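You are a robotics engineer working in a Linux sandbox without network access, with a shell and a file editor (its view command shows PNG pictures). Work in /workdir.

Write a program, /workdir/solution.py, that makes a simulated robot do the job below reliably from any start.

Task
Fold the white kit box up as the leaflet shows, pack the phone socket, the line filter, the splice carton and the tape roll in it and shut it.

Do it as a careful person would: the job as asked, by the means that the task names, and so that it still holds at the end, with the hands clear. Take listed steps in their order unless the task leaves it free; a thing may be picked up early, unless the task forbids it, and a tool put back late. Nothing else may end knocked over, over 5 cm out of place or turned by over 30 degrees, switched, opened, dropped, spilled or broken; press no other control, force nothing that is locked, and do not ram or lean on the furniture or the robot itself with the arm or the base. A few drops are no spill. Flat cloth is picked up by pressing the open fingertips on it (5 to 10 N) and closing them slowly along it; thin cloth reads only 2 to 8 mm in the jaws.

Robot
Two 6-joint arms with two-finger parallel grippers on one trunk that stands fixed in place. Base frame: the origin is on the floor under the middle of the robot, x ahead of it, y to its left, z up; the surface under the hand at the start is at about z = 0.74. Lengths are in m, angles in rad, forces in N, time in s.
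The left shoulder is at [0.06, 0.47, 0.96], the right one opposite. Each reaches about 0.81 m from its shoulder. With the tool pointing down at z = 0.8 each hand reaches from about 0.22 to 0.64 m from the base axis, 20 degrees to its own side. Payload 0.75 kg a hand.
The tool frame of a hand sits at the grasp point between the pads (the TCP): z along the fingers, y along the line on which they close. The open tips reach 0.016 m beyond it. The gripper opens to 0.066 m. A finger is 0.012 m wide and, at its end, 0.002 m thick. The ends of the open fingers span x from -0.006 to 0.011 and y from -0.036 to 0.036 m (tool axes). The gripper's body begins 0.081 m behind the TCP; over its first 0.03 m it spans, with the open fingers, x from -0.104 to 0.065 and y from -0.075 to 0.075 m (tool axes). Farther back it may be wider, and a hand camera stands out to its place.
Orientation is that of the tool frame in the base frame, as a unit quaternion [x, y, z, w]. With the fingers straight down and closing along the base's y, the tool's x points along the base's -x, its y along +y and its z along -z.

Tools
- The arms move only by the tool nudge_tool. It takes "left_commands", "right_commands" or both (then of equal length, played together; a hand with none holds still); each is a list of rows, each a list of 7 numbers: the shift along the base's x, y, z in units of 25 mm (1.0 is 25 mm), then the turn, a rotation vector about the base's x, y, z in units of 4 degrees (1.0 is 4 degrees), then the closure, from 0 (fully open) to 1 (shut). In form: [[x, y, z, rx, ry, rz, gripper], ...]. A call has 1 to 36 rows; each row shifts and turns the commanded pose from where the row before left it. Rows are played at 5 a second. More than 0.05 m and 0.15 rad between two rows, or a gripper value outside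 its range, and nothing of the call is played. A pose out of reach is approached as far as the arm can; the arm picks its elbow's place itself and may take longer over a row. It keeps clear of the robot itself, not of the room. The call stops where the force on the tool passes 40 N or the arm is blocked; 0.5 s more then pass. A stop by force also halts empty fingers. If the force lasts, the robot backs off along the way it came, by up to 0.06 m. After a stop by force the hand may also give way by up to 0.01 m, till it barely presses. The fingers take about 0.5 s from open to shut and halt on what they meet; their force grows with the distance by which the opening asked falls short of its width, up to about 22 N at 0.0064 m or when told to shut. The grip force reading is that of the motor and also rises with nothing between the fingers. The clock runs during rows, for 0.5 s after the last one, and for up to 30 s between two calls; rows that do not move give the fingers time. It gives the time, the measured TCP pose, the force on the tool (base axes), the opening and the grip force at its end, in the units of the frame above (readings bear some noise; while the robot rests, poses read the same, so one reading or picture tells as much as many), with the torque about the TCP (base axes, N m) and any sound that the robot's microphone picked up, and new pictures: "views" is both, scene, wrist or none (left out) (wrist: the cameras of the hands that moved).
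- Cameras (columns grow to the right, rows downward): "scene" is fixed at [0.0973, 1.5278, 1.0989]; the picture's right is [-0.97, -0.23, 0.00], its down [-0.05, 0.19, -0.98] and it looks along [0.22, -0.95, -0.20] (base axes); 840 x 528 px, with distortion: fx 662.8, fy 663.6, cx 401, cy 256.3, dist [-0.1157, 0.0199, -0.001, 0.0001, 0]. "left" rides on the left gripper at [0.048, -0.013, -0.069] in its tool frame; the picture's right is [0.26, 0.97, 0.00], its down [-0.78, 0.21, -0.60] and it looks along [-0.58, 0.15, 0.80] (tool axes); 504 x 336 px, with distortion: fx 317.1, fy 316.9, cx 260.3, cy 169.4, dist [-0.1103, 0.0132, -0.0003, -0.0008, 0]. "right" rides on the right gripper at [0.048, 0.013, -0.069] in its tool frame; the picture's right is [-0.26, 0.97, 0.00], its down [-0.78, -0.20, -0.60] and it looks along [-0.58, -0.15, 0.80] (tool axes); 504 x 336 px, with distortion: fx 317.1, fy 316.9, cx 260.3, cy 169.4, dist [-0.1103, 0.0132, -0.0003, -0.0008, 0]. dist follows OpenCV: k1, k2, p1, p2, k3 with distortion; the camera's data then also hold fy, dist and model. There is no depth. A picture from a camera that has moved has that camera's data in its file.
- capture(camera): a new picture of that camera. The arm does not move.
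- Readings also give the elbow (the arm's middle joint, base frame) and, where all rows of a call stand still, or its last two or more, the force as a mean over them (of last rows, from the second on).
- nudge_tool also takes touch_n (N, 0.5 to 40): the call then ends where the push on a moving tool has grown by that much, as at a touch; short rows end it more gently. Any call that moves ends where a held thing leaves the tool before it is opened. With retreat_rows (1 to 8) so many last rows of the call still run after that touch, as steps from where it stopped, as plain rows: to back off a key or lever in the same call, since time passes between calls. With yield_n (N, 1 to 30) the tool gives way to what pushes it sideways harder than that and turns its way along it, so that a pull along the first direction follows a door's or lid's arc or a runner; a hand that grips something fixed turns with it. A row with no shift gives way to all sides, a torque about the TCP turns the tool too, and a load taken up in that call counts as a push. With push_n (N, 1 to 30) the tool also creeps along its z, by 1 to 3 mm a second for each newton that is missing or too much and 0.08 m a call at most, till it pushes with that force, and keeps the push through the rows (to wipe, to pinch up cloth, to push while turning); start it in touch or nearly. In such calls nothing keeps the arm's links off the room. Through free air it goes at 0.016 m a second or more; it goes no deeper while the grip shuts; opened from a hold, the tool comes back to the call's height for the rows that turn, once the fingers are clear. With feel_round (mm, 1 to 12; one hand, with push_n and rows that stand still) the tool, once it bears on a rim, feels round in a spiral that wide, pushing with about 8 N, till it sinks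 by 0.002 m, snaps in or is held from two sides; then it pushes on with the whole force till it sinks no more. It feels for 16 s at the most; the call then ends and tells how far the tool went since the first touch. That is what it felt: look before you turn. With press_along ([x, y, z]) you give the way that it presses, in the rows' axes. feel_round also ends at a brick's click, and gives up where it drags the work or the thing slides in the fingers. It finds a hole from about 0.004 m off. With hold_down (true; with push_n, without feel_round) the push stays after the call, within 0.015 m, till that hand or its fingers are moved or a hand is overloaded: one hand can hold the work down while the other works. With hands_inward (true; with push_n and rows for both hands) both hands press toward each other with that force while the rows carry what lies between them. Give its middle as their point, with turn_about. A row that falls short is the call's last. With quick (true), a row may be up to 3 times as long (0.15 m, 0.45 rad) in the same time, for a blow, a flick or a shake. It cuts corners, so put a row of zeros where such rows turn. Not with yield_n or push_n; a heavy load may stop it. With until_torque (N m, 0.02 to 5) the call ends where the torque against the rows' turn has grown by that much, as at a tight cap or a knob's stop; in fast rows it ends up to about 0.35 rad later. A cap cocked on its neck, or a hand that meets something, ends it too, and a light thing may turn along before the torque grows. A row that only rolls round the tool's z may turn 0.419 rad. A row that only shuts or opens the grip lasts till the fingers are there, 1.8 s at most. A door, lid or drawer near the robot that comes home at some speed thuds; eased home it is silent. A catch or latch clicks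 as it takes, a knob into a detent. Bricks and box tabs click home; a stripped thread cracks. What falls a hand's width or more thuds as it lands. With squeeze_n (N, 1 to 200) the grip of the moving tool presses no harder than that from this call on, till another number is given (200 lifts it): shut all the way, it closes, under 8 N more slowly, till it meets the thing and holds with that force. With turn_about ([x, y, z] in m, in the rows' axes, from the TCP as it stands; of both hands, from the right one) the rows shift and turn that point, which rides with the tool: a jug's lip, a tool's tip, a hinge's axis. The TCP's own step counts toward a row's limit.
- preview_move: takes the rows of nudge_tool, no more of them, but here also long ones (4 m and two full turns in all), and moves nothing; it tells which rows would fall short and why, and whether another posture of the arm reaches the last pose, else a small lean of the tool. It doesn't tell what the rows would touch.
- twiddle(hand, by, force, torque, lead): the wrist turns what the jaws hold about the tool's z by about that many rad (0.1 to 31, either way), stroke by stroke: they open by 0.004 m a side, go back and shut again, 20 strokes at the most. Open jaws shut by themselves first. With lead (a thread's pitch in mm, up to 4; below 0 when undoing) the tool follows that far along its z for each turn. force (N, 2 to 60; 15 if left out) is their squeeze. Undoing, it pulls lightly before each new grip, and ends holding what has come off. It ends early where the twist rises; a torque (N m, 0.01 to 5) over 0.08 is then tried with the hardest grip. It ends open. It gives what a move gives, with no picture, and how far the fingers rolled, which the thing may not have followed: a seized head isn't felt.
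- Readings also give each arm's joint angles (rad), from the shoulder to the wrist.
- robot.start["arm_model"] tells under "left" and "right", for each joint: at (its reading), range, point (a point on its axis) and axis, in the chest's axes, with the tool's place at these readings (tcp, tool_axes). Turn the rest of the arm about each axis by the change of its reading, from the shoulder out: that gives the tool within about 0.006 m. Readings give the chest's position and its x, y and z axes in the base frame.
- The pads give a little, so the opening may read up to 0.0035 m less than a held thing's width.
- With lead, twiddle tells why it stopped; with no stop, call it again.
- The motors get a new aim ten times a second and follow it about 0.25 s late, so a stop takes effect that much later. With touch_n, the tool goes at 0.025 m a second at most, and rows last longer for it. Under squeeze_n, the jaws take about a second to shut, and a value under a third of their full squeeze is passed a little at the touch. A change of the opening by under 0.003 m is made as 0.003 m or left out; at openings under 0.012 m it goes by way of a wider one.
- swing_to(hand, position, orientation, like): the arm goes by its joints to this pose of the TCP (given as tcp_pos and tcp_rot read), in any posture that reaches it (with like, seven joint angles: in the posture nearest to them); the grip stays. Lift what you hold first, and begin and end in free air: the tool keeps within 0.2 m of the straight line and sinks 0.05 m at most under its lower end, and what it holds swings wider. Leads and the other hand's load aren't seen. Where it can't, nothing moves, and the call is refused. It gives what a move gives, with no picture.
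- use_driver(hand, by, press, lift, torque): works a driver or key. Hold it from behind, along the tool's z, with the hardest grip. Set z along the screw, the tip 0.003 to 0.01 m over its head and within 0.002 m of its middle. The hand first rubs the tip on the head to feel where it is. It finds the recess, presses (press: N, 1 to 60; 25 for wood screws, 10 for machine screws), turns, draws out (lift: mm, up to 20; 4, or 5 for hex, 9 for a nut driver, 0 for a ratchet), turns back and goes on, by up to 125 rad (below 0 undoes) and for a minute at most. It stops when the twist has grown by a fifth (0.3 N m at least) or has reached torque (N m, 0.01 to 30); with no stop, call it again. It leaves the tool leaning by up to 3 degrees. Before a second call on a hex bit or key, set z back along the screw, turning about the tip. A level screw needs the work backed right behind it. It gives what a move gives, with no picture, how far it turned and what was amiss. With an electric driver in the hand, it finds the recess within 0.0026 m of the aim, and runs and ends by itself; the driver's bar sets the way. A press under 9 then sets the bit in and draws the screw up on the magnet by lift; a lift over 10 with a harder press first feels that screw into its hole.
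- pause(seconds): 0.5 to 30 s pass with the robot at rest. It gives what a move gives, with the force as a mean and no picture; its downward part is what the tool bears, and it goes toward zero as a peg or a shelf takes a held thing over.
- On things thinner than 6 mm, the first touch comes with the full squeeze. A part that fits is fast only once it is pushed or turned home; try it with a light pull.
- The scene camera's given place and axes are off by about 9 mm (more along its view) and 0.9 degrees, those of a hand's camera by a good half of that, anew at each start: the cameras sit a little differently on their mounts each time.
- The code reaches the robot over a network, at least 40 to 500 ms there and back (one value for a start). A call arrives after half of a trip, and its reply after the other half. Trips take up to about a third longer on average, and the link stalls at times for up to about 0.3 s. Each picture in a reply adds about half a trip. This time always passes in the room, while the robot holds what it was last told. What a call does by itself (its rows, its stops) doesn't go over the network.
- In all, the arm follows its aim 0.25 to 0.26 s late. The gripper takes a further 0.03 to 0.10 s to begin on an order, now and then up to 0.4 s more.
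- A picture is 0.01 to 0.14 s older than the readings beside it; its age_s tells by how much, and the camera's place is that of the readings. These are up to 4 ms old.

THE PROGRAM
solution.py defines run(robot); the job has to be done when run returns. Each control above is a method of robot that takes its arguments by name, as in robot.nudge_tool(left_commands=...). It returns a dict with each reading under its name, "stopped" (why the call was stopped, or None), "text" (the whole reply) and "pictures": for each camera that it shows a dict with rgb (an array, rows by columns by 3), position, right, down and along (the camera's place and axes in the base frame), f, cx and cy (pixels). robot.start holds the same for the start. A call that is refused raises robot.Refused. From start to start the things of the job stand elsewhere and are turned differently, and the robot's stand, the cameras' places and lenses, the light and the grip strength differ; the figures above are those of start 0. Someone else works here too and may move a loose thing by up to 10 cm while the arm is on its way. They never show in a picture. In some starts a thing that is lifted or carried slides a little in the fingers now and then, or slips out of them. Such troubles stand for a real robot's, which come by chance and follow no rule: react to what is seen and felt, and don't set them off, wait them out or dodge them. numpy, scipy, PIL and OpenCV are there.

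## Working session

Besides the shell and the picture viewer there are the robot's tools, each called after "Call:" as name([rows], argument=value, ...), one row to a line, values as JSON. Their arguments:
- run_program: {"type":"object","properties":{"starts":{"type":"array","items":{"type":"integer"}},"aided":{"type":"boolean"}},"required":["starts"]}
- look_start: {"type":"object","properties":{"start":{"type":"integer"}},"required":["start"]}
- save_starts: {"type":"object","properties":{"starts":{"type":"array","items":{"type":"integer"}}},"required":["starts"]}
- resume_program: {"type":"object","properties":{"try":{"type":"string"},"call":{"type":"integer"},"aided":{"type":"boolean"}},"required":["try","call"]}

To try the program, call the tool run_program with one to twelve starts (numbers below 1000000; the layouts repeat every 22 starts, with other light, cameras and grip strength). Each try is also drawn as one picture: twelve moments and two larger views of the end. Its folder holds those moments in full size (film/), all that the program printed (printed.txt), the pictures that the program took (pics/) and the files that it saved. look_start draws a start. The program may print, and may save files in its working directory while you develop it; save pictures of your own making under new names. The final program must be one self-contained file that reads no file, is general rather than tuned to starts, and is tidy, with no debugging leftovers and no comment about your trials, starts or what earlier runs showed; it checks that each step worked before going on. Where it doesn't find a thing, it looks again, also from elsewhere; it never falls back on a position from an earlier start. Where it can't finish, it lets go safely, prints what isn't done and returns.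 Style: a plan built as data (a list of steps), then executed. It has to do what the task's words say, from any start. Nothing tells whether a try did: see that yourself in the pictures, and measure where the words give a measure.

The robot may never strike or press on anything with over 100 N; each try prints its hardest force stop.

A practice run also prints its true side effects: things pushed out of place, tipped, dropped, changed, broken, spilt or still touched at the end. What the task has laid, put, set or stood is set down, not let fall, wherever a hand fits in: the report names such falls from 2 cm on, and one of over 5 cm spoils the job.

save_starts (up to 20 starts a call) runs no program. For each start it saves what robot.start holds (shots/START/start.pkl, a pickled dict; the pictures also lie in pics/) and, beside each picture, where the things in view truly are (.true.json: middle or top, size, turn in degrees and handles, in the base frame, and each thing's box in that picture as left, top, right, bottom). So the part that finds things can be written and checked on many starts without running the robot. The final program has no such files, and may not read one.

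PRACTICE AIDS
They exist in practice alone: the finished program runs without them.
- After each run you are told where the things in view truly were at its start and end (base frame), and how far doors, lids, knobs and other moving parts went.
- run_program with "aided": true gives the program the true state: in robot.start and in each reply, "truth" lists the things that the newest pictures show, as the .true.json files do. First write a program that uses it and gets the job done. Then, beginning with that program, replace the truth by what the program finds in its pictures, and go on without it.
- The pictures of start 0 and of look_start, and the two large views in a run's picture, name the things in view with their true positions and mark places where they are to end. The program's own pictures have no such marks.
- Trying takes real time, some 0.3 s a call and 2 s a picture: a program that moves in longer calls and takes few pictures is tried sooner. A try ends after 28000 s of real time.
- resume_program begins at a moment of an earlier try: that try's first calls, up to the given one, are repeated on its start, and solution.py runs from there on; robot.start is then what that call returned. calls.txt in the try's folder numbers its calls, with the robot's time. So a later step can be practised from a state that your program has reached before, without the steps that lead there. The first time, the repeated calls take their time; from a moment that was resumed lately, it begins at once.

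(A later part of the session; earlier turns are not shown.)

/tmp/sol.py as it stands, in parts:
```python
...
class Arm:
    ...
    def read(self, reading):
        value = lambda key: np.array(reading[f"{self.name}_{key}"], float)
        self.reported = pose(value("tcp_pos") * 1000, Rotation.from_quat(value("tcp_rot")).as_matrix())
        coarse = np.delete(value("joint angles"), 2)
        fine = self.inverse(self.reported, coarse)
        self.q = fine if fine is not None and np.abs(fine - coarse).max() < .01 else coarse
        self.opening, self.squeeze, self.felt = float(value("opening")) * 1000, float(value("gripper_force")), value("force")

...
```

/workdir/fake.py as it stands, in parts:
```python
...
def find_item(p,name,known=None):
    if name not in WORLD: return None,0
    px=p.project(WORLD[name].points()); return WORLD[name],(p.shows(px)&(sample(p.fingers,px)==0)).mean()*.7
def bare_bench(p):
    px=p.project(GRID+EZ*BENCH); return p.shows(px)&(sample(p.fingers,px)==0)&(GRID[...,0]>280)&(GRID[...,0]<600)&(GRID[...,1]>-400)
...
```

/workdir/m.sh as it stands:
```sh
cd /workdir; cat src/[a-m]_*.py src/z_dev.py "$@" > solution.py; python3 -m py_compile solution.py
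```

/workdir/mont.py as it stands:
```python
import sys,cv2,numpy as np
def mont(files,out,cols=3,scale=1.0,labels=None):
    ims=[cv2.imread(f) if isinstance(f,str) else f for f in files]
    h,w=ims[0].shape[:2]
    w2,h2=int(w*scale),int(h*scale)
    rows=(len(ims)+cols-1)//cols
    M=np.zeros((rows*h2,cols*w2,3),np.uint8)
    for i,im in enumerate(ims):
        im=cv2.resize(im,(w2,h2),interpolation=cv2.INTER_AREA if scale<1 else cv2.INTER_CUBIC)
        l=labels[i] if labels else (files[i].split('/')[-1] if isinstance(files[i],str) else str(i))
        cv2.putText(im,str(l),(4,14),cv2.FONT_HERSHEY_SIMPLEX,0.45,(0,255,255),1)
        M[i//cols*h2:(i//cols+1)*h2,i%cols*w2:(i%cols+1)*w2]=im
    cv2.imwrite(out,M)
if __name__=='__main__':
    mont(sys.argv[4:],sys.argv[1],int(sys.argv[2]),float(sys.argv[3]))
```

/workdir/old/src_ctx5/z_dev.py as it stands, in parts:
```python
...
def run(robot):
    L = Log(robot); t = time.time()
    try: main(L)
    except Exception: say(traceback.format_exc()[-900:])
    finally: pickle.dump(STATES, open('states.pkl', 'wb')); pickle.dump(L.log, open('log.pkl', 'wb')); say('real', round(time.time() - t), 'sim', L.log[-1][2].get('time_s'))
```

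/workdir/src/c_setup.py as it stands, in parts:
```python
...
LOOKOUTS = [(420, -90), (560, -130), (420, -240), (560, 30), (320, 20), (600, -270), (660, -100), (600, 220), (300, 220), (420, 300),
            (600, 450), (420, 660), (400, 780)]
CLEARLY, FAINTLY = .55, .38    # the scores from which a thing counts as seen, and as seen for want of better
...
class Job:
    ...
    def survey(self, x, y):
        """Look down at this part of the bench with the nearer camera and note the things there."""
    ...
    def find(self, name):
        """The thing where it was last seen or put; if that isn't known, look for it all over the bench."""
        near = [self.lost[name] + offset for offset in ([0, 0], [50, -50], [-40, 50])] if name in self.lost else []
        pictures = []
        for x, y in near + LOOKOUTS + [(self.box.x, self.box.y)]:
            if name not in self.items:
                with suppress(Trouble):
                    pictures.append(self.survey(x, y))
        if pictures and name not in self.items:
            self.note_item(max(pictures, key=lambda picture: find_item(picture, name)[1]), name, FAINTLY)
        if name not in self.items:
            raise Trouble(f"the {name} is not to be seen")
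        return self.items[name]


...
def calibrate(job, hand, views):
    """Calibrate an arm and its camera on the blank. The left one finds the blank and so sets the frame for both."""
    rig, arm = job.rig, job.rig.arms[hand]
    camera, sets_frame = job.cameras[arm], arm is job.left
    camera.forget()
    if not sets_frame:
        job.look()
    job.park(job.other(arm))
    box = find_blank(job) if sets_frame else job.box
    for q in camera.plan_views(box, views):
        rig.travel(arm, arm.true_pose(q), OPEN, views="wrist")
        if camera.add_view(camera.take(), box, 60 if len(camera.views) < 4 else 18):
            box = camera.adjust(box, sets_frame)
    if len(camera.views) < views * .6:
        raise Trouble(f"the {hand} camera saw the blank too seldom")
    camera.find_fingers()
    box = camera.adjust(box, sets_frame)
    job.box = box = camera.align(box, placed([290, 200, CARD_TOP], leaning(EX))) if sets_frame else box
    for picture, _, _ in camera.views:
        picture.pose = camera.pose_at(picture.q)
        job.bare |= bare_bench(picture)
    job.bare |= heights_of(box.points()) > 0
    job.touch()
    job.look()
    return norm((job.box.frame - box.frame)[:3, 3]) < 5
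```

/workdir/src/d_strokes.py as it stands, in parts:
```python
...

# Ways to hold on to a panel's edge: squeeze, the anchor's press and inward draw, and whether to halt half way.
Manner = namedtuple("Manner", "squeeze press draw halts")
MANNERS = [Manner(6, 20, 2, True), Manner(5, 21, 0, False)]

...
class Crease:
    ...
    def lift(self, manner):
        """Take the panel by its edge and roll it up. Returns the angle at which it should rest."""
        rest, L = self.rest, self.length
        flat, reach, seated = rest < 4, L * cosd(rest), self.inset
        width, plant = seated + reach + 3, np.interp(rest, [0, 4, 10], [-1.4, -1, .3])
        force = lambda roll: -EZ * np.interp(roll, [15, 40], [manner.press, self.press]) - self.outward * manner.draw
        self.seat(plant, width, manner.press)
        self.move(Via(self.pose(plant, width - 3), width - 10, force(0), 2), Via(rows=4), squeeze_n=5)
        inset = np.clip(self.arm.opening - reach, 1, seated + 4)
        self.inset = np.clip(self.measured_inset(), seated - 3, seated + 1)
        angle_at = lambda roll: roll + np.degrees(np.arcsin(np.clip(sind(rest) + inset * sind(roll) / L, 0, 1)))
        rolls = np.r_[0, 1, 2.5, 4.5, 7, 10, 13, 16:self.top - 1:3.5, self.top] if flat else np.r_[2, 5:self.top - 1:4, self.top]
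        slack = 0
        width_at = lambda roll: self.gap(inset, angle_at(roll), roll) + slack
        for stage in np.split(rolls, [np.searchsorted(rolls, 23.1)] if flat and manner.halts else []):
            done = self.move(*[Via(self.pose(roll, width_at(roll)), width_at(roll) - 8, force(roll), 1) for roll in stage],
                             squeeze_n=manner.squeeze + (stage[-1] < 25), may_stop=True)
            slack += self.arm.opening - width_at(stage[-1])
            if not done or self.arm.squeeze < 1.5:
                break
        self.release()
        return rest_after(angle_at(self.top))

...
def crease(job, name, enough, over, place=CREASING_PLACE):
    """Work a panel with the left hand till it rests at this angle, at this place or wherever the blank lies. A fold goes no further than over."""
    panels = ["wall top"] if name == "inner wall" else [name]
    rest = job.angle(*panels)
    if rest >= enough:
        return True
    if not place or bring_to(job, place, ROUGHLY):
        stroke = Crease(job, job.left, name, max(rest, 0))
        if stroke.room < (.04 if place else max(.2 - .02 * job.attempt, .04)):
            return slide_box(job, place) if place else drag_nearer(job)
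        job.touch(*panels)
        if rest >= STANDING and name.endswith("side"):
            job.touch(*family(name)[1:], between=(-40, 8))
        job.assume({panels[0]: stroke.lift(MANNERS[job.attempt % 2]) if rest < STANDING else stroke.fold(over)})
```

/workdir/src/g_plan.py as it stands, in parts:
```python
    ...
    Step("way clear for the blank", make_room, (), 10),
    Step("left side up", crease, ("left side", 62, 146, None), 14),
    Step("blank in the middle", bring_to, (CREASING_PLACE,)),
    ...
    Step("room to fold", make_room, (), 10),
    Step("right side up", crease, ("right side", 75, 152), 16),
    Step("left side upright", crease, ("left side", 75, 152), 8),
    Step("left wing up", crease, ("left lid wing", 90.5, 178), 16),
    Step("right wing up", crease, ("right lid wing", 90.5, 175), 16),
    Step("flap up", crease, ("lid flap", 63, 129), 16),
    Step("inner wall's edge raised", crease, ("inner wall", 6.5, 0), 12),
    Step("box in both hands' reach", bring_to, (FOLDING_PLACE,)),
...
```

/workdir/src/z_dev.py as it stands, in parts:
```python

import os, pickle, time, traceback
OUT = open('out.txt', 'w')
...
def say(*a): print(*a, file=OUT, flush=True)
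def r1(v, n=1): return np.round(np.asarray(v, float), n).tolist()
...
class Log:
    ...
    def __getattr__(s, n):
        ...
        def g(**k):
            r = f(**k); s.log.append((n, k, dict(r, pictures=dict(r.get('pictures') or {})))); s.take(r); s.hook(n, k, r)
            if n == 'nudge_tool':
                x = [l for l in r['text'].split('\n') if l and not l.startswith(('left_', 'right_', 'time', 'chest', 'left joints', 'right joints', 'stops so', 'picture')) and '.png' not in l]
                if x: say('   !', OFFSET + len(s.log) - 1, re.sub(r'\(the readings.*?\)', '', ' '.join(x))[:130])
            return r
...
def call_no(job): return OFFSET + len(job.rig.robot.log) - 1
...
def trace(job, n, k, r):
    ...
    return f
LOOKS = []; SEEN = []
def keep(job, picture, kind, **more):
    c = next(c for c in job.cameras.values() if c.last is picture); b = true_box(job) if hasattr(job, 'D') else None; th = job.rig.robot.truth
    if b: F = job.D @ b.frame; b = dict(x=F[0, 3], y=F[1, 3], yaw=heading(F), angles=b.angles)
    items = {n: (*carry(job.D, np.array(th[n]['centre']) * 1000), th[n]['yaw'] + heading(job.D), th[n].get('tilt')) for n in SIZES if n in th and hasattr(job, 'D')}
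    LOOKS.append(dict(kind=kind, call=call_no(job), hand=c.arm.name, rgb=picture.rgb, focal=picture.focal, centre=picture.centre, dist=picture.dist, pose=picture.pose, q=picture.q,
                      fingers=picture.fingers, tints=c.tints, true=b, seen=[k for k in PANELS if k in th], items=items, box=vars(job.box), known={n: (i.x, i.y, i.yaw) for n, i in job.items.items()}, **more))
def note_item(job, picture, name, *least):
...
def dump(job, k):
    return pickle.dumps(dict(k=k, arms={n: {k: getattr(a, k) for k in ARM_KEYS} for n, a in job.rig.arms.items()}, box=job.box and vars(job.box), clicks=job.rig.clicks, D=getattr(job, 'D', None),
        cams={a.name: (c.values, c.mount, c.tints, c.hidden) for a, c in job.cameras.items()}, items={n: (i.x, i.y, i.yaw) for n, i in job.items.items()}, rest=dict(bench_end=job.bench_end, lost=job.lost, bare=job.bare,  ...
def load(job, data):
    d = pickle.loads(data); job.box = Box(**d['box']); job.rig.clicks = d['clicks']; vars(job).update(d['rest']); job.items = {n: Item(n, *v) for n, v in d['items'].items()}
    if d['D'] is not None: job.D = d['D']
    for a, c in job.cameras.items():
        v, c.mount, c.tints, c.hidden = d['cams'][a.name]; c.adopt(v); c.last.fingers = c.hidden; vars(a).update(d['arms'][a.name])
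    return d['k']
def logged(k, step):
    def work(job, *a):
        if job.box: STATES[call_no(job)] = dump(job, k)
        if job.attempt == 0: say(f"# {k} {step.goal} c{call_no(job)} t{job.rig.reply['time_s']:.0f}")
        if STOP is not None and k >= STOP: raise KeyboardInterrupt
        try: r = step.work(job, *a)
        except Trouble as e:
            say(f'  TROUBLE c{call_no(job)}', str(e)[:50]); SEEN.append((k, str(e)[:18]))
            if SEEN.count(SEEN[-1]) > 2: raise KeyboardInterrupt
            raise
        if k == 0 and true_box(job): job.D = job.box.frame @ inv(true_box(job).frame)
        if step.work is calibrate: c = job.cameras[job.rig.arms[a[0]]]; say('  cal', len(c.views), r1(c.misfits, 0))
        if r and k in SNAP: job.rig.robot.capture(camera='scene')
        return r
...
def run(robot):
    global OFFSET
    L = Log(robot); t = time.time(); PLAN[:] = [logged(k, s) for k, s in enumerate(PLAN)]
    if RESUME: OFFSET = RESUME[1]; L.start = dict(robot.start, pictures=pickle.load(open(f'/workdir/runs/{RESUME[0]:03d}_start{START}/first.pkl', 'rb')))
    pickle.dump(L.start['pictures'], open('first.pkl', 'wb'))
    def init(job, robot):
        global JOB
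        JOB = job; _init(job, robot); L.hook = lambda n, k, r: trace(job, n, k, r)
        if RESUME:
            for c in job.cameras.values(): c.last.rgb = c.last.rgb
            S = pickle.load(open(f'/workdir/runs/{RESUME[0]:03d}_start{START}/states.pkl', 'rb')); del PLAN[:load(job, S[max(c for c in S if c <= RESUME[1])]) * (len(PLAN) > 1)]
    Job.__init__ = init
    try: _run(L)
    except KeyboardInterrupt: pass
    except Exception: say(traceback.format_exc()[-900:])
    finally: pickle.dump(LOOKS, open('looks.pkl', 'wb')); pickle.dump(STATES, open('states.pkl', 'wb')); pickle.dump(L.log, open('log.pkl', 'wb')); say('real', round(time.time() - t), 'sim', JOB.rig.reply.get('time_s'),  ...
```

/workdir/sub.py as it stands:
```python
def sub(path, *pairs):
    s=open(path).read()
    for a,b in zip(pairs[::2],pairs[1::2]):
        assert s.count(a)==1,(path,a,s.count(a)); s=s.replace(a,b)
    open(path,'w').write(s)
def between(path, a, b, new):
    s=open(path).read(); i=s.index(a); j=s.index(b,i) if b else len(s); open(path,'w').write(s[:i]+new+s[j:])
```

```bash
cd /workdir; cat src/b_vision.py | tail -n +331; python3 an61.py 062 064 066 068
```

```text
        self.known = np.diag(np.r_[20, 20, 7, [15 if name in loose else 1.5 for name in self.names]] ** -2.)
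        self.wanted = np.r_[1, 1, 2.5, [.3 * (np.ptp(loose.get(name, 0)) > 30) for name in self.names]]
        self.motions = np.array([self.varied(d).rim()[0] - self.varied(-d).rim()[0] for d in np.eye(len(self.known)) / 2])

    def varied(self, x):
        return self.box.but(*x[:3], {name: self.box.angles[name] + d for name, d in zip(self.names, x[3:])})

    def slopes(self, picture, edges, T=None):
        return ((picture.project(edges.points + self.motions[:, edges.index], T) - edges.pixels) * edges.normals).sum(-1).T

    def doubts(self, information):
        """What stays uncertain, as mm at the box's edges."""
        return np.sqrt(np.diag(inv(self.known + information))) * self.wanted

    def promise(self, picture, T=None):
        """The information to be had from a picture like this one, taken from this pose."""
        edges = box_edges(picture, self.box, T, cuts=True)
        J = self.slopes(picture, edges, T)[picture.shows(edges.pixels, 15) & (sample(picture.fingers, edges.pixels) == 0)]
        return J.T @ J * TRUST


Fit = namedtuple("Fit", "box share score doubt")
TRUST = .12    # the weight of an edge point, per px squared; neighbours err alike


def fit_box(pictures, box, loose, leave_out=()):
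    """Refine the box's place and angles on its edges."""
    free = Freedom(box, loose)
    x = np.zeros(len(free.known))
    for reach in (7, 3.5, 2):
        parts = []
        for picture in pictures:
            edges = box_edges(picture, free.varied(x), cuts=True)
            used = in_sight(picture, edges.pixels) & ~np.isin(RIM_PANEL[edges.index], leave_out)
            parts.append((np.nan_to_num(-match_box(picture, edges, reach), nan=99)[used], free.slopes(picture, edges)[used]))
        e, J = map(np.concatenate, zip(*parts))
        for scale in np.geomspace(reach / 2, reach / 3, 8):
            weighted = J.T / (1 + (e / scale) ** 2) ** 2 * TRUST
            step = -np.linalg.solve(weighted @ J + free.known, weighted @ e + free.known @ x)
            x, e = x + step, e + J @ step
    close = (np.abs(e) < 1.3).sum()
    return Fit(free.varied(x), close / max(len(e), 40), close - .4 * len(e), free.doubts(weighted @ J).max())


def locate_box(pictures, box, loose):
    """Fit the box near where it was or, failing that, farther off. loose gives the range of angles of the panels that may have moved."""
    unsure = [member for name in loose for member in family(name)]
    fits, tried = [], []
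    for slack in (0, 18, 50, 130):
        if slack > 18 and max(fit.share for fit in fits) > .85:
            break
        start = search_box(pictures, box, slack, slack / 4, 10, unsure)[0] if slack > 18 else box
        start = search_box(pictures, start, 18, 4, 3, unsure)[0] if slack else box
        start = fit_box(pictures, start, {}, unsure).box
        if all(norm(start.rim()[0] - other, axis=1).max() > 2 for other in tried):
            tried.append(start.rim()[0])
            start, lead = best_angles(pictures, start, loose)
            fit = fit_box(pictures, start, loose)
            fits.append(fit._replace(doubt=max(fit.doubt, 3 / (lead + .1))))
    return max(fits, key=lambda fit: fit.score)


# ---------------------------------------------------------------- the things to pack

BENCH = CARD_TOP - CARD
SIZES = {"phone socket": (55, 55, 24), "line filter": (60, 40, 22), "splice carton": (70, 45, 25), "tape roll": (54, 54, 19)}
GRID = np.stack([*np.mgrid[230:770:3, -420:930:3], np.zeros((180, 450))], -1)    # the bench, seen from above


class Item:
    """One of the things to pack, lying flat."""

    def __init__(self, name, x, y, yaw):
        self.name, self.x, self.y, self.yaw = name, x, y, yaw
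        self.length, self.width, self.height = SIZES[name]
        self.round = name == "tape roll"

    @property
    def frame(self):
        return pose([self.x, self.y, BENCH], about_z(np.radians(self.yaw)))

    def rim(self):
        """Points round its foot and the directions that lead off it, in its own axes."""
        if self.round:
            outward = np.array([[cosd(a), sind(a), 0] for a in range(0, 360, 9)])
            return outward * self.width / 2, outward
        return rim_samples(np.array([[1, -1], [1, 1], [-1, 1], [-1, -1]]) * [self.length, self.width] / 2, 5)

    def points(self):
        """Points all over its top."""
        rim = self.rim()[0]
        return carry(self.frame, np.concatenate([rim * scale for scale in np.linspace(.1, 1, 8)]) + EZ * self.height)


def colour_of(picture, name):
    """How much each pixel looks like this thing, from 0 to about 1."""
    red, green, blue = cv2.split(picture.smooth + 1)
    if name == "phone socket":
        return np.float32(blue / picture.level * 3)
    if name == "line filter":
        return np.float32(np.clip((.62 - red / picture.level) / .25, 0, 1))
    likeness = (red / green - 1.65) / .6 if name == "tape roll" else (.8 - blue / red / picture.bench_tint) / .25 * (green > .62 * red)
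    return np.float32(np.clip(likeness, 0, 1) * (red > 25))


def likely_places(picture, name, colour, count=6):
    """The bench points over which the picture has a spot of this thing's colour and size; for the socket, its jack."""
    pixels = picture.project(GRID + EZ * (BENCH + SIZES[name][2]))
    seen = np.float32(picture.shows(pixels) & (sample(picture.fingers, pixels) == 0))
    blurred = lambda image, size: cv2.GaussianBlur(sample(image, pixels) * seen, (0, 0), size / 3)
    white = blurred(picture.card * (picture.blue > .6 * picture.level), 13)
    if name == "phone socket":
        spots = (1 - blurred(np.float32(picture.blue > .72 * cv2.dilate(picture.blue, square(25))), 4)) * (white - .45) * 3 * seen
    elif name == "splice carton":
        spots = blurred(colour, 22) * white * 2
    else:
        spots = blurred(colour, 17) - blurred(colour, 40)
    tops = np.argwhere((spots == cv2.dilate(spots, square(13))) & (spots > .04))
    return [GRID[tuple(top)] for top in sorted(tops, key=lambda top: -spots[tuple(top)])[:count]]


def search_item(picture, colour, item, shift, spin, steps):
    """Slide and turn a thing's outline over the picture; the best place and the mean contrast along its outline."""
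    grid = np.linspace(-shift, shift, steps)
    shifts = np.array([(x, y, 0) for x in grid for y in grid])[:, None]
    rim, off_rim = item.rim()
    best, across = (-np.inf, item), max(1.8, shift / steps * 2)
    for yaw in [item.yaw] if item.round else item.yaw + np.linspace(-spin, spin, 2 * steps + 1):
        T = Item(item.name, item.x, item.y, yaw).frame
        points, outward = carry(T, rim), off_rim @ T[:3, :3].T
        side_shows = (((picture.pose[:3, 3] - points) * outward).sum(1) > 0) & (item.name != "phone socket")
        points[~side_shows, 2] += item.height
        inner, outer = (picture.project(points + shifts + outward * s) for s in (-across, across))
        seen = picture.shows(outer) & (sample(picture.fingers, outer) == 0)
        score = (np.tanh(1.5 * (sample(colour, inner) - sample(colour, outer))) * seen).mean(1)
        k = score.argmax()
        if score[k] > best[0]:
            best = (score[k], Item(item.name, item.x + shifts[k, 0, 0], item.y + shifts[k, 0, 1], yaw))
    return best[1], best[0]


def find_item(picture, name, known=None):
    """The thing as the picture shows it, or None, and how clearly. It is readily believed to be where it was known to be."""
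    colour, found = colour_of(picture, name), [(None, 0)]
    if known:
        item, score = search_item(picture, colour, known, 4, 6, 9)
        found.append((item, score + .2))
    for x, y, _ in likely_places(picture, name, colour):
        item = search_item(picture, colour, Item(name, x, y, 0), *((8, 45, 9) if name == "phone socket" else (33, 90, 17)))[0]
        found.append(search_item(picture, colour, item, 3, 6, 7))
    return max(found, key=lambda pair: pair[1])


def bare_bench(picture):
    """Where on the grid the picture shows nothing but the bench."""
    pixels = picture.project(GRID + EZ * BENCH)
    return broad(in_sight(picture, pixels) & (np.abs(sample(picture.tint, pixels) / picture.bench_tint - 1) < .15), 3)


# ---------------------------------------------------------------- calibration

# Three edges of a finger (tool axes, y from its inner face), each with a point beside it on the finger.
FINGER_EDGES = np.array([[(8.11, 2.16, 15.26), (16.07, 19.76, -25)], [(8.11, 0, 15.26), (-1.64, 0, 15.26)],
                         [(-1.64, 0, 15.26), (-16.43, 4.04, -25)]])
# Spreads of the joint offsets and of the errors of the camera's mount, the arm's base and the tool.
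SPREADS = np.r_[.015, .015, .015, .06, .04, .05, [5] * 3, [.007] * 3, [8] * 3, [.012] * 3, .4, .4, .8, [.001] * 3]


def finger_samples():
    points, along, outward = [], [], []
    for s in (1, -1):
        for (a, b), ts in zip(FINGER_EDGES, (np.linspace(.08, 1, 10), np.linspace(.15, .85, 6), np.linspace(.08, 1, 10))):
            for t in ts:
                p = a + (b - a) * t
                points.append((p + EY * OPEN / 2) * [1, s, 1])
                along.append(unit(b - a) * [1, s, 1])
                outward.append(unit(p - [0, 3, -5]) * [1, s, 1])
    return np.array(points), np.array(along), np.array(outward)


class Camera:
    """A hand's camera. Its pictures of the flat blank and of the fingers calibrate it and its arm."""

    def __init__(self, rig, arm):
        self.rig, self.arm, self.rng = rig, arm, np.random.default_rng(1)
        self.last = Picture(rig.robot.start["pictures"][arm.name], arm)
        self.mount = self.last.mount
        self.forget()

    def forget(self):
        self.views, self.fingers, self.tints, self.hidden = [], None, None, None
        self.adopt(np.zeros(24))

    def pose_at(self, q, values=None):
        offsets, mount, base, tool = (self.values if values is None else values).reshape(4, 6)
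        return twist(base) @ self.arm.forward(q + offsets) @ twist(tool) @ twist(mount) @ self.mount

    def take(self):
        """The picture of the last move, or a new one."""
        name = self.arm.name
        shot = self.rig.reply.get("pictures", {}).pop(name, None) or self.rig.robot.capture(camera=name)["pictures"][name]
        picture = self.last = Picture(shot, self.arm)
        picture.pose = self.pose_at(picture.q)
        picture.fingers = picture.dark if self.hidden is None else self.hidden
        picture.hidden = picture.dark | picture.fingers
        picture.judge(*(self.tints or self.guess_tints(picture)))
        return picture

    @staticmethod
    def guess_tints(picture):
        tints = picture.tint[picture.smooth[..., 0] >= np.percentile(picture.smooth[..., 0], 40)]
        card, bench = np.percentile(tints, [97, 25])
        return (card, bench) if card > 1.25 * bench else (1.6 * bench, bench)

    def aim(self, target, distance, R):
        """The tool pose with these axes from which the camera sees the target in its middle."""
        T = pose(R=R) @ self.mount
        return pose(np.asarray(target) - T[:3, 2] * distance - T[:3, 3], R)

    def add_view(self, picture, box, slack):
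        """Fit the camera's pose to the flat blank's outline. Returns whether it fits."""
        T = box.frame @ inv(search_box([picture], box, slack, slack / 6, max(3, slack / 10))[0].frame) @ picture.pose
        for reach in (16, 12, 8, 5, 3, 2):
            points, pixels, normals = box_edges(picture, box, T)[2:5]
            found, good = find_edges(picture.blue if reach < 8 else picture.paleness, pixels, normals, reach, 14)
            good &= picture.shows(pixels) & in_sight(picture, found)
            if good.sum() < 60:
                return False
            errors = lambda x: ((picture.project(points[good], T @ twist(x)) - found[good]) * normals[good]).sum(1)
            fit = least_squares(lambda x: np.r_[errors(x), x[:3] / 50, x[3:] * 5], np.zeros(6),
                                loss="cauchy", f_scale=reach / 4, x_scale=[1] * 3 + [.003] * 3)
            T = T @ twist(fit.x)
        expected = in_sight(picture, pixels).sum()
        if (np.abs(fit.fun[:-6]) < .7).sum() < max(50, .65 * expected):
            return False
        weight = np.linalg.cholesky(fit.jac.T @ fit.jac).T
        self.views.append((picture, inv(box.frame) @ T, weight))
        inner, outer = (np.median(sample(picture.tint, pixels[good] + s * normals[good])) for s in (-6, 6))
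        self.tints = (inner, outer) if self.tints is None else tuple(.7 * np.array(self.tints) + .3 * np.array([inner, outer]))
        return True

    def find_fingers(self):
        """Against the brightest background of all views, find the fingers' edges and mask them."""
        picture = self.views[0][0]
        red = np.sort([view[0].smooth[..., 0] for view in self.views], 0)[-2]
        self.hidden = cv2.dilate((red < .55 * np.median(red)).astype(np.uint8), square(9))
        points, along, outward = finger_samples()
        x = np.zeros(6)
        for reach in (30, 15, 6, 3, 2):
            pixels, normals = image_normals(picture, points, along, outward, twist(x) @ self.mount)
            found, good = find_edges(-red, pixels, normals, reach, 25)
            good &= picture.shows(found)

            def errors(x, p=points[good], f=found[good], n=normals[good]):
                return ((picture.project(p, twist(x) @ self.mount) - f) * n).sum(1)
            x = least_squares(lambda x: np.r_[errors(x), x / SPREADS[6:12] / 4], x, loss="soft_l1",
                              f_scale=reach / 4, x_scale=SPREADS[6:12]).x
        self.fingers = errors

    def adjust(self, box, free_box):
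        """Find the errors that explain all views, and with free_box the blank's place too."""
        def errors(x):
            frame = box.but(*x[24:] * free_box).frame
            parts = [x[:24] / SPREADS, x[24:] / 200]
            for picture, seen, weight in self.views:
                D = inv(frame @ seen) @ self.pose_at(picture.q, x[:24])
                parts.append(weight @ np.r_[D[:3, 3], cv2.Rodrigues(D[:3, :3])[0].ravel()] * 1.2)
            if self.fingers:
                parts.append(self.fingers(x[6:12]) * 3)
            return np.concatenate(parts)
        fit = least_squares(errors, np.r_[self.values, 0, 0, 0], x_scale=np.r_[SPREADS, 10, 10, 1], loss="soft_l1", f_scale=3)
        self.adopt(fit.x[:24])
        self.misfits = norm(fit.fun[27:27 + 6 * len(self.views)].reshape(-1, 6), axis=1)
        box = box.but(*fit.x[24:] * free_box)
        if len(self.views) > 5 and self.misfits.max() > max(12, 4 * np.median(self.misfits)):
            del self.views[self.misfits.argmax()]
            return self.adjust(box, free_box)
        return box

    def adopt(self, values):
        self.values = np.array(values)
        offsets, _, base, tool = self.values.reshape(4, 6)
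        self.arm.offsets, self.arm.base, self.arm.tool = offsets, twist(base), twist(tool)

    def align(self, box, T):
        """Shift the frame along the bench, the box with it, till it agrees with the robot's own readings at this pose."""
        shift = (self.arm.forward(self.arm.solve(T)) - T)[:2, 3]
        self.adopt(self.values + np.r_[np.zeros(12), shift, np.zeros(10)])
        return box.but(*shift)

    def viewpoints(self, frame, extent, distances, floor, count):
        """Joint angles from which the camera looks down at points within this extent of a frame's origin."""
        arm, options = self.arm, []
        for _ in range(8000):
            tilt, nod, spin, *offset = self.rng.uniform(-1, 1, 6)
            R = turn(EX, 40 * tilt) @ turn(EY, 35 * nod) @ turn(EZ, 140 * spin) @ DOWN
            if (R @ self.mount[:3, 2])[2] > -.72:
                continue
            T = self.aim(carry(frame, np.multiply(offset, [*extent, 0])), self.rng.uniform(*distances), R)
            x, _, z = T[:3, 3]
            if 270 < x < 490 and 270 < x - 130 * R[0, 2] < 490 and z > floor and arm.room([T]) > .25:
                q = arm.joints_for(T)
                options += [q] * int(abs(q[3]) < 1.3 and abs(q[5]) < 2.6)
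            if len(options) == count:
                break
        return options

    def plan_views(self, box, count):
        """Poses over the blank that tell most about the errors, in a short order."""
        options, gains = self.viewpoints(box.frame @ pose(EY * 60), (50, 210), (230, 400), BENCH + 100, 120), []
        for q in options:
            C = inv(self.pose_at(q))
            moved = [C @ self.pose_at(q, self.values + d) for d in np.diag(SPREADS) * .01]
            J = np.array([np.r_[D[:3, 3] / .5, logr(D[:3, :3]) / .0015] for D in moved]).T * 100
            gains.append(J.T @ J)
        known, chosen = np.eye(24), []
        while len(chosen) < min(count, len(options)):
            k = max(set(range(len(options))) - set(chosen), key=lambda k: np.linalg.slogdet(known + gains[k])[1])
            known = known + gains[k]
            chosen.append(k)
        return sorted((options[k] for k in chosen), key=lambda q: q[5] * np.sign(-self.arm.q[5] + 1e-9))
panel FL:n58 0.71/0.48 LS:n51 0.90/0.43 LW:n62 0.71/0.63 RS:n51 0.88/0.22 RW:n62 0.69/0.16
halts False:n64 0.61/0.38 True:n220 0.82/0.39
g 2:n1 0.00/0.00 3:n29 0.59/0.28 4:n67 0.78/0.37 5:n35 0.60/0.26 6:n65 0.82/0.37 7:n84 0.87/0.50 8:n1 1.00/1.00 10:n1 1.00/0.00 13:n1 1.00/1.00
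w 55:n1 0.00/0.00 58:n3 1.00/0.00 59:n6 0.83/0.50 60:n41 0.78/0.46 61:n61 0.80/0.31 62:n91 0.84/0.47 63:n48 0.75/0.40 64:n24 0.67/0.25 65:n9 0.22/0.11
closed 1:n21 0.57/0.14 2:n63 0.73/0.35 3:n75 0.84/0.47 4:n67 0.81/0.42 5:n42 0.79/0.40 6:n12 0.75/0.42 7:n2 0.50/0.00 8:n1 1.00/0.00 9:n1 0.00/0.00
F 6:n1 1.00/1.00 9:n3 0.67/0.33 12:n18 0.72/0.61 15:n29 0.93/0.66 18:n104 0.85/0.42 21:n105 0.73/0.27 24:n20 0.55/0.30 27:n1 0.00/0.00 30:n3 0.00/0.00
tries [  0 184  21   9   1   2   0   1   0   0   1]
[(('064_start116', 'FL'), 7), (('066_start235', 'FL'), 5), (('066_start238', 'RW'), 4), (('068_start341', 'RW'), 10), (('068_start343', 'LW'), 5)]
```

```bash
cd /workdir; grep -n "^#" runs/068_start341/out.txt | sed -n 9,14p; awk '/lift:|seat:|release:/' runs/068_start341/trace.txt | awk -F'[c ]' '{print}' | grep -n "" | sed -n 1,2p >/dev/null; python3 - <<'E'
import re
T=[l.rstrip() for l in open('/workdir/runs/068_start341/trace.txt')]
o=open('/workdir/runs/068_start341/out.txt').read()
a=int(re.search(r'right wing up c(\d+)',o)[1]); b=int(re.search(r'flap up c(\d+)',o)[1])
n=0
for i,l in enumerate(T):
    c=int(l.split()[0][1:])
    if a<=c<=b and (' lift:' in l.split('|')[0].split(' l[')[0][:22] or (l.split()[2].startswith('seat') and T[i+1].split()[2].startswith('lift'))):
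        m=re.search(r'(l\[.*?) \| (\S+) .*?(RW-?\d+)?( FL.*)?$',l)
        print(c,l.split()[2][:4],m[1],m[2],(re.search(r'RW-?\d+',l) or [''])[0])
E
```

```text
36:# 8 left side upright c199 t523
39:# 9 left wing up c217 t572
49:# 10 right wing up c297 t739
74:# 11 flap up c474 t1177
309 seat l[104,260,0]e[1,0,-1] w66.0/66 g1 F25 -0.5,-0.3,0.2 
310 lift l[102,260,0]e[1,0,-1] w61.8/56 g6 F26 -0.5,-0.3,0.2 
311 lift l[87,260,18]e[-2,0,-5] w46.4/48 g0 F17 0.3,-0.1,0.1 
323 seat l[103,260,0]e[0,1,-1] w64.9/66 g0 F25 -0.6,0.2,0.0 
324 lift l[103,260,0]e[2,0,-1] w63.3/56 g3 F23 0.3,0.4,-0.1 
325 lift l[95,260,11]e[-4,0,-3] w52.9/53 g0 F17 1.1,0.4,0.1 
335 seat l[103,260,0]e[0,1,-1] w66.0/66 g1 F23 -0.3,-0.1,0.3 
336 lift l[101,260,0]e[0,1,-1] w62.6/56 g3 F23 -0.3,-0.1,0.3 
337 lift l[87,260,19]e[-1,1,-4] w49.1/48 g0 F19 -0.2,-0.1,0.3 
349 seat l[101,250,0]e[-2,-1,-1] w66.0/66 g0 F21 -0.3,-0.4,0.1 
350 lift l[101,250,0]e[-1,-1,-1] w65.0/56 g4 F19 0.5,-0.2,0.1 
351 lift l[93,250,12]e[-4,-1,-3] w55.0/55 g0 F14 0.6,-0.2,-0.0 
363 seat l[104,260,0]e[1,0,-1] w66.0/66 g0 F24 -0.8,-0.3,-0.0 
364 lift l[103,260,0]e[1,0,-1] w62.3/56 g3 F28 -0.8,-0.3,-0.0 
365 lift l[89,260,19]e[0,0,-4] w48.1/47 g0 F20 1.0,-0.2,0.1 
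376 seat l[105,259,1]e[3,-1,-1] w66.0/66 g0 F22 -0.5,0.1,0.1 
377 lift l[102,259,0]e[1,-1,-1] w60.4/56 g5 F22 -0.5,0.1,0.1 
378 lift l[95,259,11]e[-4,-1,-3] w50.3/51 g0 F14 -0.5,0.1,0.1 
391 seat l[102,260,0]e[0,0,-1] w66.0/66 g0 F23 -0.5,0.4,0.0 
392 lift l[101,260,0]e[0,0,-1] w63.3/56 g4 F24 -0.5,0.4,0.0 
393 lift l[85,260,18]e[-3,0,-5] w46.2/48 g0 F14 0.3,0.5,0.3 
404 seat l[104,260,0]e[1,1,-1] w65.6/66 g0 F22 0.5,0.3,0.2 
405 lift l[102,260,1]e[1,1,-1] w62.1/56 g5 F21 -0.3,0.3,-0.0 
406 lift l[94,260,12]e[-4,0,-3] w52.2/52 g0 F14 -0.3,0.3,-0.0 
417 seat l[104,260,0]e[1,1,-1] w66.0/66 g0 F23 -0.5,0.2,0.0 
418 lift l[102,260,0]e[1,0,-1] w62.6/56 g4 F25 -0.5,0.2,0.0 
419 lift l[87,260,18]e[-1,0,-5] w45.0/48 g0 F21 1.5,0.2,0.0 
431 seat l[102,259,0]e[-1,0,-1] w66.0/66 g0 F21 -0.2,-0.2,0.3 
432 lift l[101,259,0]e[0,0,-1] w63.8/56 g6 F22 -0.2,-0.2,0.3 
433 lift l[93,259,12]e[-3,0,-3] w54.0/54 g0 F13 -0.2,-0.2,0.3 RW7
444 seat l[102,260,0]e[0,0,-1] w65.5/66 g0 F21 -0.2,0.1,0.3 RW7
445 lift l[101,260,0]e[0,0,-1] w62.6/56 g5 F21 -0.2,0.1,0.3 RW7
446 lift l[87,259,20]e[0,0,-2] w51.3/46 g4 F16 -0.2,-0.5,0.7 RW67
458 seat l[98,260,1]e[1,0,-1] w62.5/63 g0 F21 -0.6,-0.3,0.3 RW32
459 lift l[93,259,0]e[-2,0,-1] w53.8/53 g1 F21 -0.6,-0.3,0.3 RW40
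460 lift l[75,259,11]e[-3,-1,-5] w26.5/29 g0 F18 -0.6,-0.3,0.3 RW116
```

```bash
cd /workdir; cp -r src old/src_068; cat > e1.py <<'E'
from sub import sub
sub('src/d_strokes.py',
'''# Ways to hold on to a panel's edge: squeeze, the anchor's press and inward draw, and whether to halt half way.
Manner = namedtuple("Manner", "squeeze press draw halts")
MANNERS = [Manner(6, 20, 2, True), Manner(5, 21, 0, False)]''',
'''# Ways to hold on to a panel's edge: squeeze, the anchor's press and inward draw, the roll that puts
# the outer finger on the bench, and whether to halt half way.
Manner = namedtuple("Manner", "squeeze press draw plant halts")
MANNERS = [Manner(6, 20, 2, -1.4, True), Manner(7, 17, 2, -2.4, True), Manner(5, 21, 0, -1.4, False), Manner(7, 18, 1, -.6, True)]''',
'np.interp(rest, [0, 4, 10], [-1.4, -1, .3])', 'np.interp(rest, [0, 4, 10], [manner.plant, -1, .3])',
'MANNERS[job.attempt % 2]', 'MANNERS[job.attempt % len(MANNERS)]')
sub('src/g_plan.py', '62, 146, None), 14)', '62, 146, None), 24)', '("right side", 75, 152), 16)', '("right side", 75, 152), 24)',
'90.5, 178), 16)', '90.5, 178), 24)', '90.5, 175), 16)', '90.5, 175), 24)', '63, 129), 16)', '63, 129), 24)', '6.5, 0), 12)', '6.5, 0), 20)')
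sub('src/c_setup.py', '''        job.bare |= bare_bench(picture)
    job.bare |= heights_of''', '''        job.bare |= bare_bench(picture)
    camera.views.clear()
    job.bare |= heights_of''',
'''        pictures = []
        for x, y in near + LOOKOUTS + [(self.box.x, self.box.y)]:
            if name not in self.items:
                with suppress(Trouble):
                    pictures.append(self.survey(x, y))
        if pictures and name not in self.items:
            self.note_item(max(pictures, key=lambda picture: find_item(picture, name)[1]), name, FAINTLY)
''', '''        best = (FAINTLY, None)
        for x, y in near + LOOKOUTS + [(self.box.x, self.box.y)]:
            if name in self.items:
                break
            with suppress(Trouble):
                picture = self.survey(x, y)
                if name not in self.items:
                    best = max(best, (find_item(picture, name)[1], picture), key=lambda pair: pair[0])
        if best[1] and name not in self.items:
            self.note_item(best[1], name, FAINTLY)
''')
sub('src/z_dev.py', "s.log.append((n, k, dict(r, pictures=dict(r.get('pictures') or {}))))", "s.log.append(zlib.compress(pickle.dumps((n, k, dict(r, pictures={})))))",
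'import os, pickle, time, traceback', 'import os, pickle, time, traceback, zlib, resource',
"LOOKS = []; SEEN = []", "LOOKS = []; SEEN = []; LOOKF = open('looks.seq', 'wb')",
"c = next(c for c in job.cameras.values() if c.last is picture)", "c = next((c for c in job.cameras.values() if c.last is picture), job.cameras[job.left])",
"LOOKS.append(dict(kind=kind", "LOOKS[:] = [dict(kind=kind", "for n, i in job.items.items()}, **more))", "for n, i in job.items.items()}, **more)]; pickle.dump(LOOKS[0], LOOKF); LOOKF.flush()",
"if job.box: STATES[call_no(job)] = dump(job, k)", "if job.box: STATES[call_no(job)] = zlib.compress(dump(job, k))",
"d = pickle.loads(data); job.box", "d = pickle.loads(zlib.decompress(data)); job.box",
"say('  cal', len(c.views), r1(c.misfits, 0))", "say('  cal', r1(c.misfits, 0))",
"finally: pickle.dump(LOOKS, open('looks.pkl', 'wb')); pickle.dump(STATES", "finally: pickle.dump(STATES",
"say('real', round(time.time() - t),", "say('MB', resource.getrusage(resource.RUSAGE_SELF).ru_maxrss // 1024, 'real', round(time.time() - t),",
"STATES[call_no(job)] = zlib.compress(dump(job, k))", "STATES[call_no(job)] = zlib.compress(dump(job, k)); pickle.dump(STATES, open('states.pkl', 'wb'))")
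E
python3 e1.py; cat lk.py; cat fall.sh fo.sh; sh m.sh; grep -n "log\b\|\.log" fake.py | head
```

```text
# montage of kept pictures: python3 lk.py RUN call call ...   (draws the true box and the true items)
exec(open('/workdir/ds.py').read())
ES={e['call']:e for e in entries(sys.argv[1])}; ims=[]
for c in map(int,sys.argv[2:]):
    e=ES[c]; p=pic(e); im=np.ascontiguousarray(p.rgb[...,::-1]).copy()
    for n,t in e['items'].items():
        for q in p.project(Item(n,t[0],t[1],t[3]).points()[-40:]):
            if np.abs(q).max()<1e4: cv2.circle(im,tuple(map(int,q)),1,(255,0,255),-1)
    G=GRID[::4,::4]; b=bare_bench(p)[::4,::4]
    for q in p.project(G[b]+EZ*BENCH): cv2.circle(im,tuple(map(int,q)),1,(255,128,0),-1)
    ims.append(im)
mont(ims,'/workdir/v/a.png',min(3,len(ims)),1,sys.argv[2:])
cp /workdir/solution.py /tmp/sol.py; export SOL=/tmp/sol.py OMP_NUM_THREADS=1 OPENBLAS_NUM_THREADS=1
echo ${@:-$(seq 0 21)} | tr ' ' '\n' | xargs -P 2 -I{} sh -c 'python3 /workdir/fake.py {} > /tmp/fake{}.txt 2>&1'
for s in "$@"; do echo -n "$s: "; cat /tmp/fake$s.txt | grep -v "^# \|cal [18]\|heard\|True$\|^  d[0-9]" | sed 's/ n[0-9]* / /' | uniq | tr '\n' '|' | sed 's/  */ /g; s/tilt0 //g; s/skew0 //g; s/plan //g; s/line f/F/g; s/splice/C/g; s/phone/S/g; s/tape r/T/g' | cut -c1-900; echo; done
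```

```bash
cd /workdir; grep -n "looks" ds.py; python3 - <<'E'
s=open('/workdir/ds.py').read()
print(s[:1500])
E
time sh fall.sh 17 7; sh fo.sh 17 7
```

```text
1:# dataset of wrist pictures with truth from runs' looks.pkl
11:    for f in sorted(glob.glob(f'/workdir/runs/{pat}/looks.pkl')):
# dataset of wrist pictures with truth from runs' looks.pkl
import pickle,glob,os,sys,time
exec(''.join(open(f).read() for f in sorted(glob.glob('/workdir/src/[a-m]_*.py'))))
from mont import mont
AB = {'left side':'LS','right side':'RS','left front ear':'LFE','right front ear':'RFE','left back ear':'LBE','right back ear':'RBE','front wall':'FW','wall top':'WT','inner wall':'IW','back wall':'BW','lid':'LID','left lid wing':'LW','right lid wing':'RW','lid flap':'FL'}
class _A: q=np.zeros(6); reported=np.eye(4)
def pic(e):
    T=e['pose']; shot=dict(rgb=e['rgb'],f=e['focal'][0],fy=e['focal'][1],cx=e['centre'][0],cy=e['centre'][1],dist=e['dist'],right=T[:3,0],down=T[:3,1],along=T[:3,2],position=T[:3,3]/1000)
    p=Picture(shot,_A); p.q=e['q']; p.fingers=e['fingers']; p.hidden=p.dark|p.fingers; p.judge(*e['tints']); return p
def entries(pat,kind=None):
    for f in sorted(glob.glob(f'/workdir/runs/{pat}/looks.pkl')):
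        for e in pickle.load(open(f,'rb')):
            e['run']=f.split('/')[-2].replace('_start','s')
            if kind in (None,e['kind']): yield e
def draw(p,b,T=None,k=2,im=None):
    if im is None: im=cv2.resize(np.ascontiguousarray(p.rgb[...,::-1]),None,fx=k,fy=k,interpolation=cv2.INTER_CUBIC)
    e=box_edges(p,b,T,cuts=True)
    for q,o in zip(e.pixels,e.outline):
        if np.abs(q).max()<1e4: cv2.circle(im,tuple(map(int,np.round((q+.5)*k-.5))),1,(0,200,0) if o else (0,0,255),-1)
    return im
def err(b,t): E=inv(b.frame)@t.frame; return np.array([E[0,3],
17: The box is folded, packed and shut.| cal []| l S None| r S -> 338,-24| l S -> 414,87| l F None| r F tilt24 -> 338,-24| l F -> 343,104| l C None| r C -> 338,-24| l C -> 430,162| l T None| r T -> 338,-24| l T -> 352,169|MB 200 real 24 sim 1308.4000000000005 |||

7: The box is folded, packed and shut.| cal []| l F -> 350,636| l S tilt12 -> 470,636| l C tilt45 skew16 -> 398,708| cal []| l S -> 414,87| l F -> 343,104| l C -> 430,162| l T None| r T tilt24 skew30 -> 338,-24| l T -> 352,169|MB 201 real 24 sim 1394.1999999999994 |||

real	0m25.276s
user	0m48.647s
sys	0m0.489s
```

```bash
cd /workdir; python3 - <<'E'
from sub import sub
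sub('ds.py', """    for f in sorted(glob.glob(f'/workdir/runs/{pat}/looks.pkl')):
        for e in pickle.load(open(f,'rb')):""", """    def seq(f):
        h=open(f,'rb')
        while True:
            try: x=pickle.load(h)
            except EOFError: return
            yield from (x if isinstance(x,list) else [x])
    for f in sorted(glob.glob(f'/workdir/runs/{pat}/looks.*')):
        for e in seq(f):""")
E
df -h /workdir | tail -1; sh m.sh
```

```text
/dev/vda        252G   12G   70G  14% /
```

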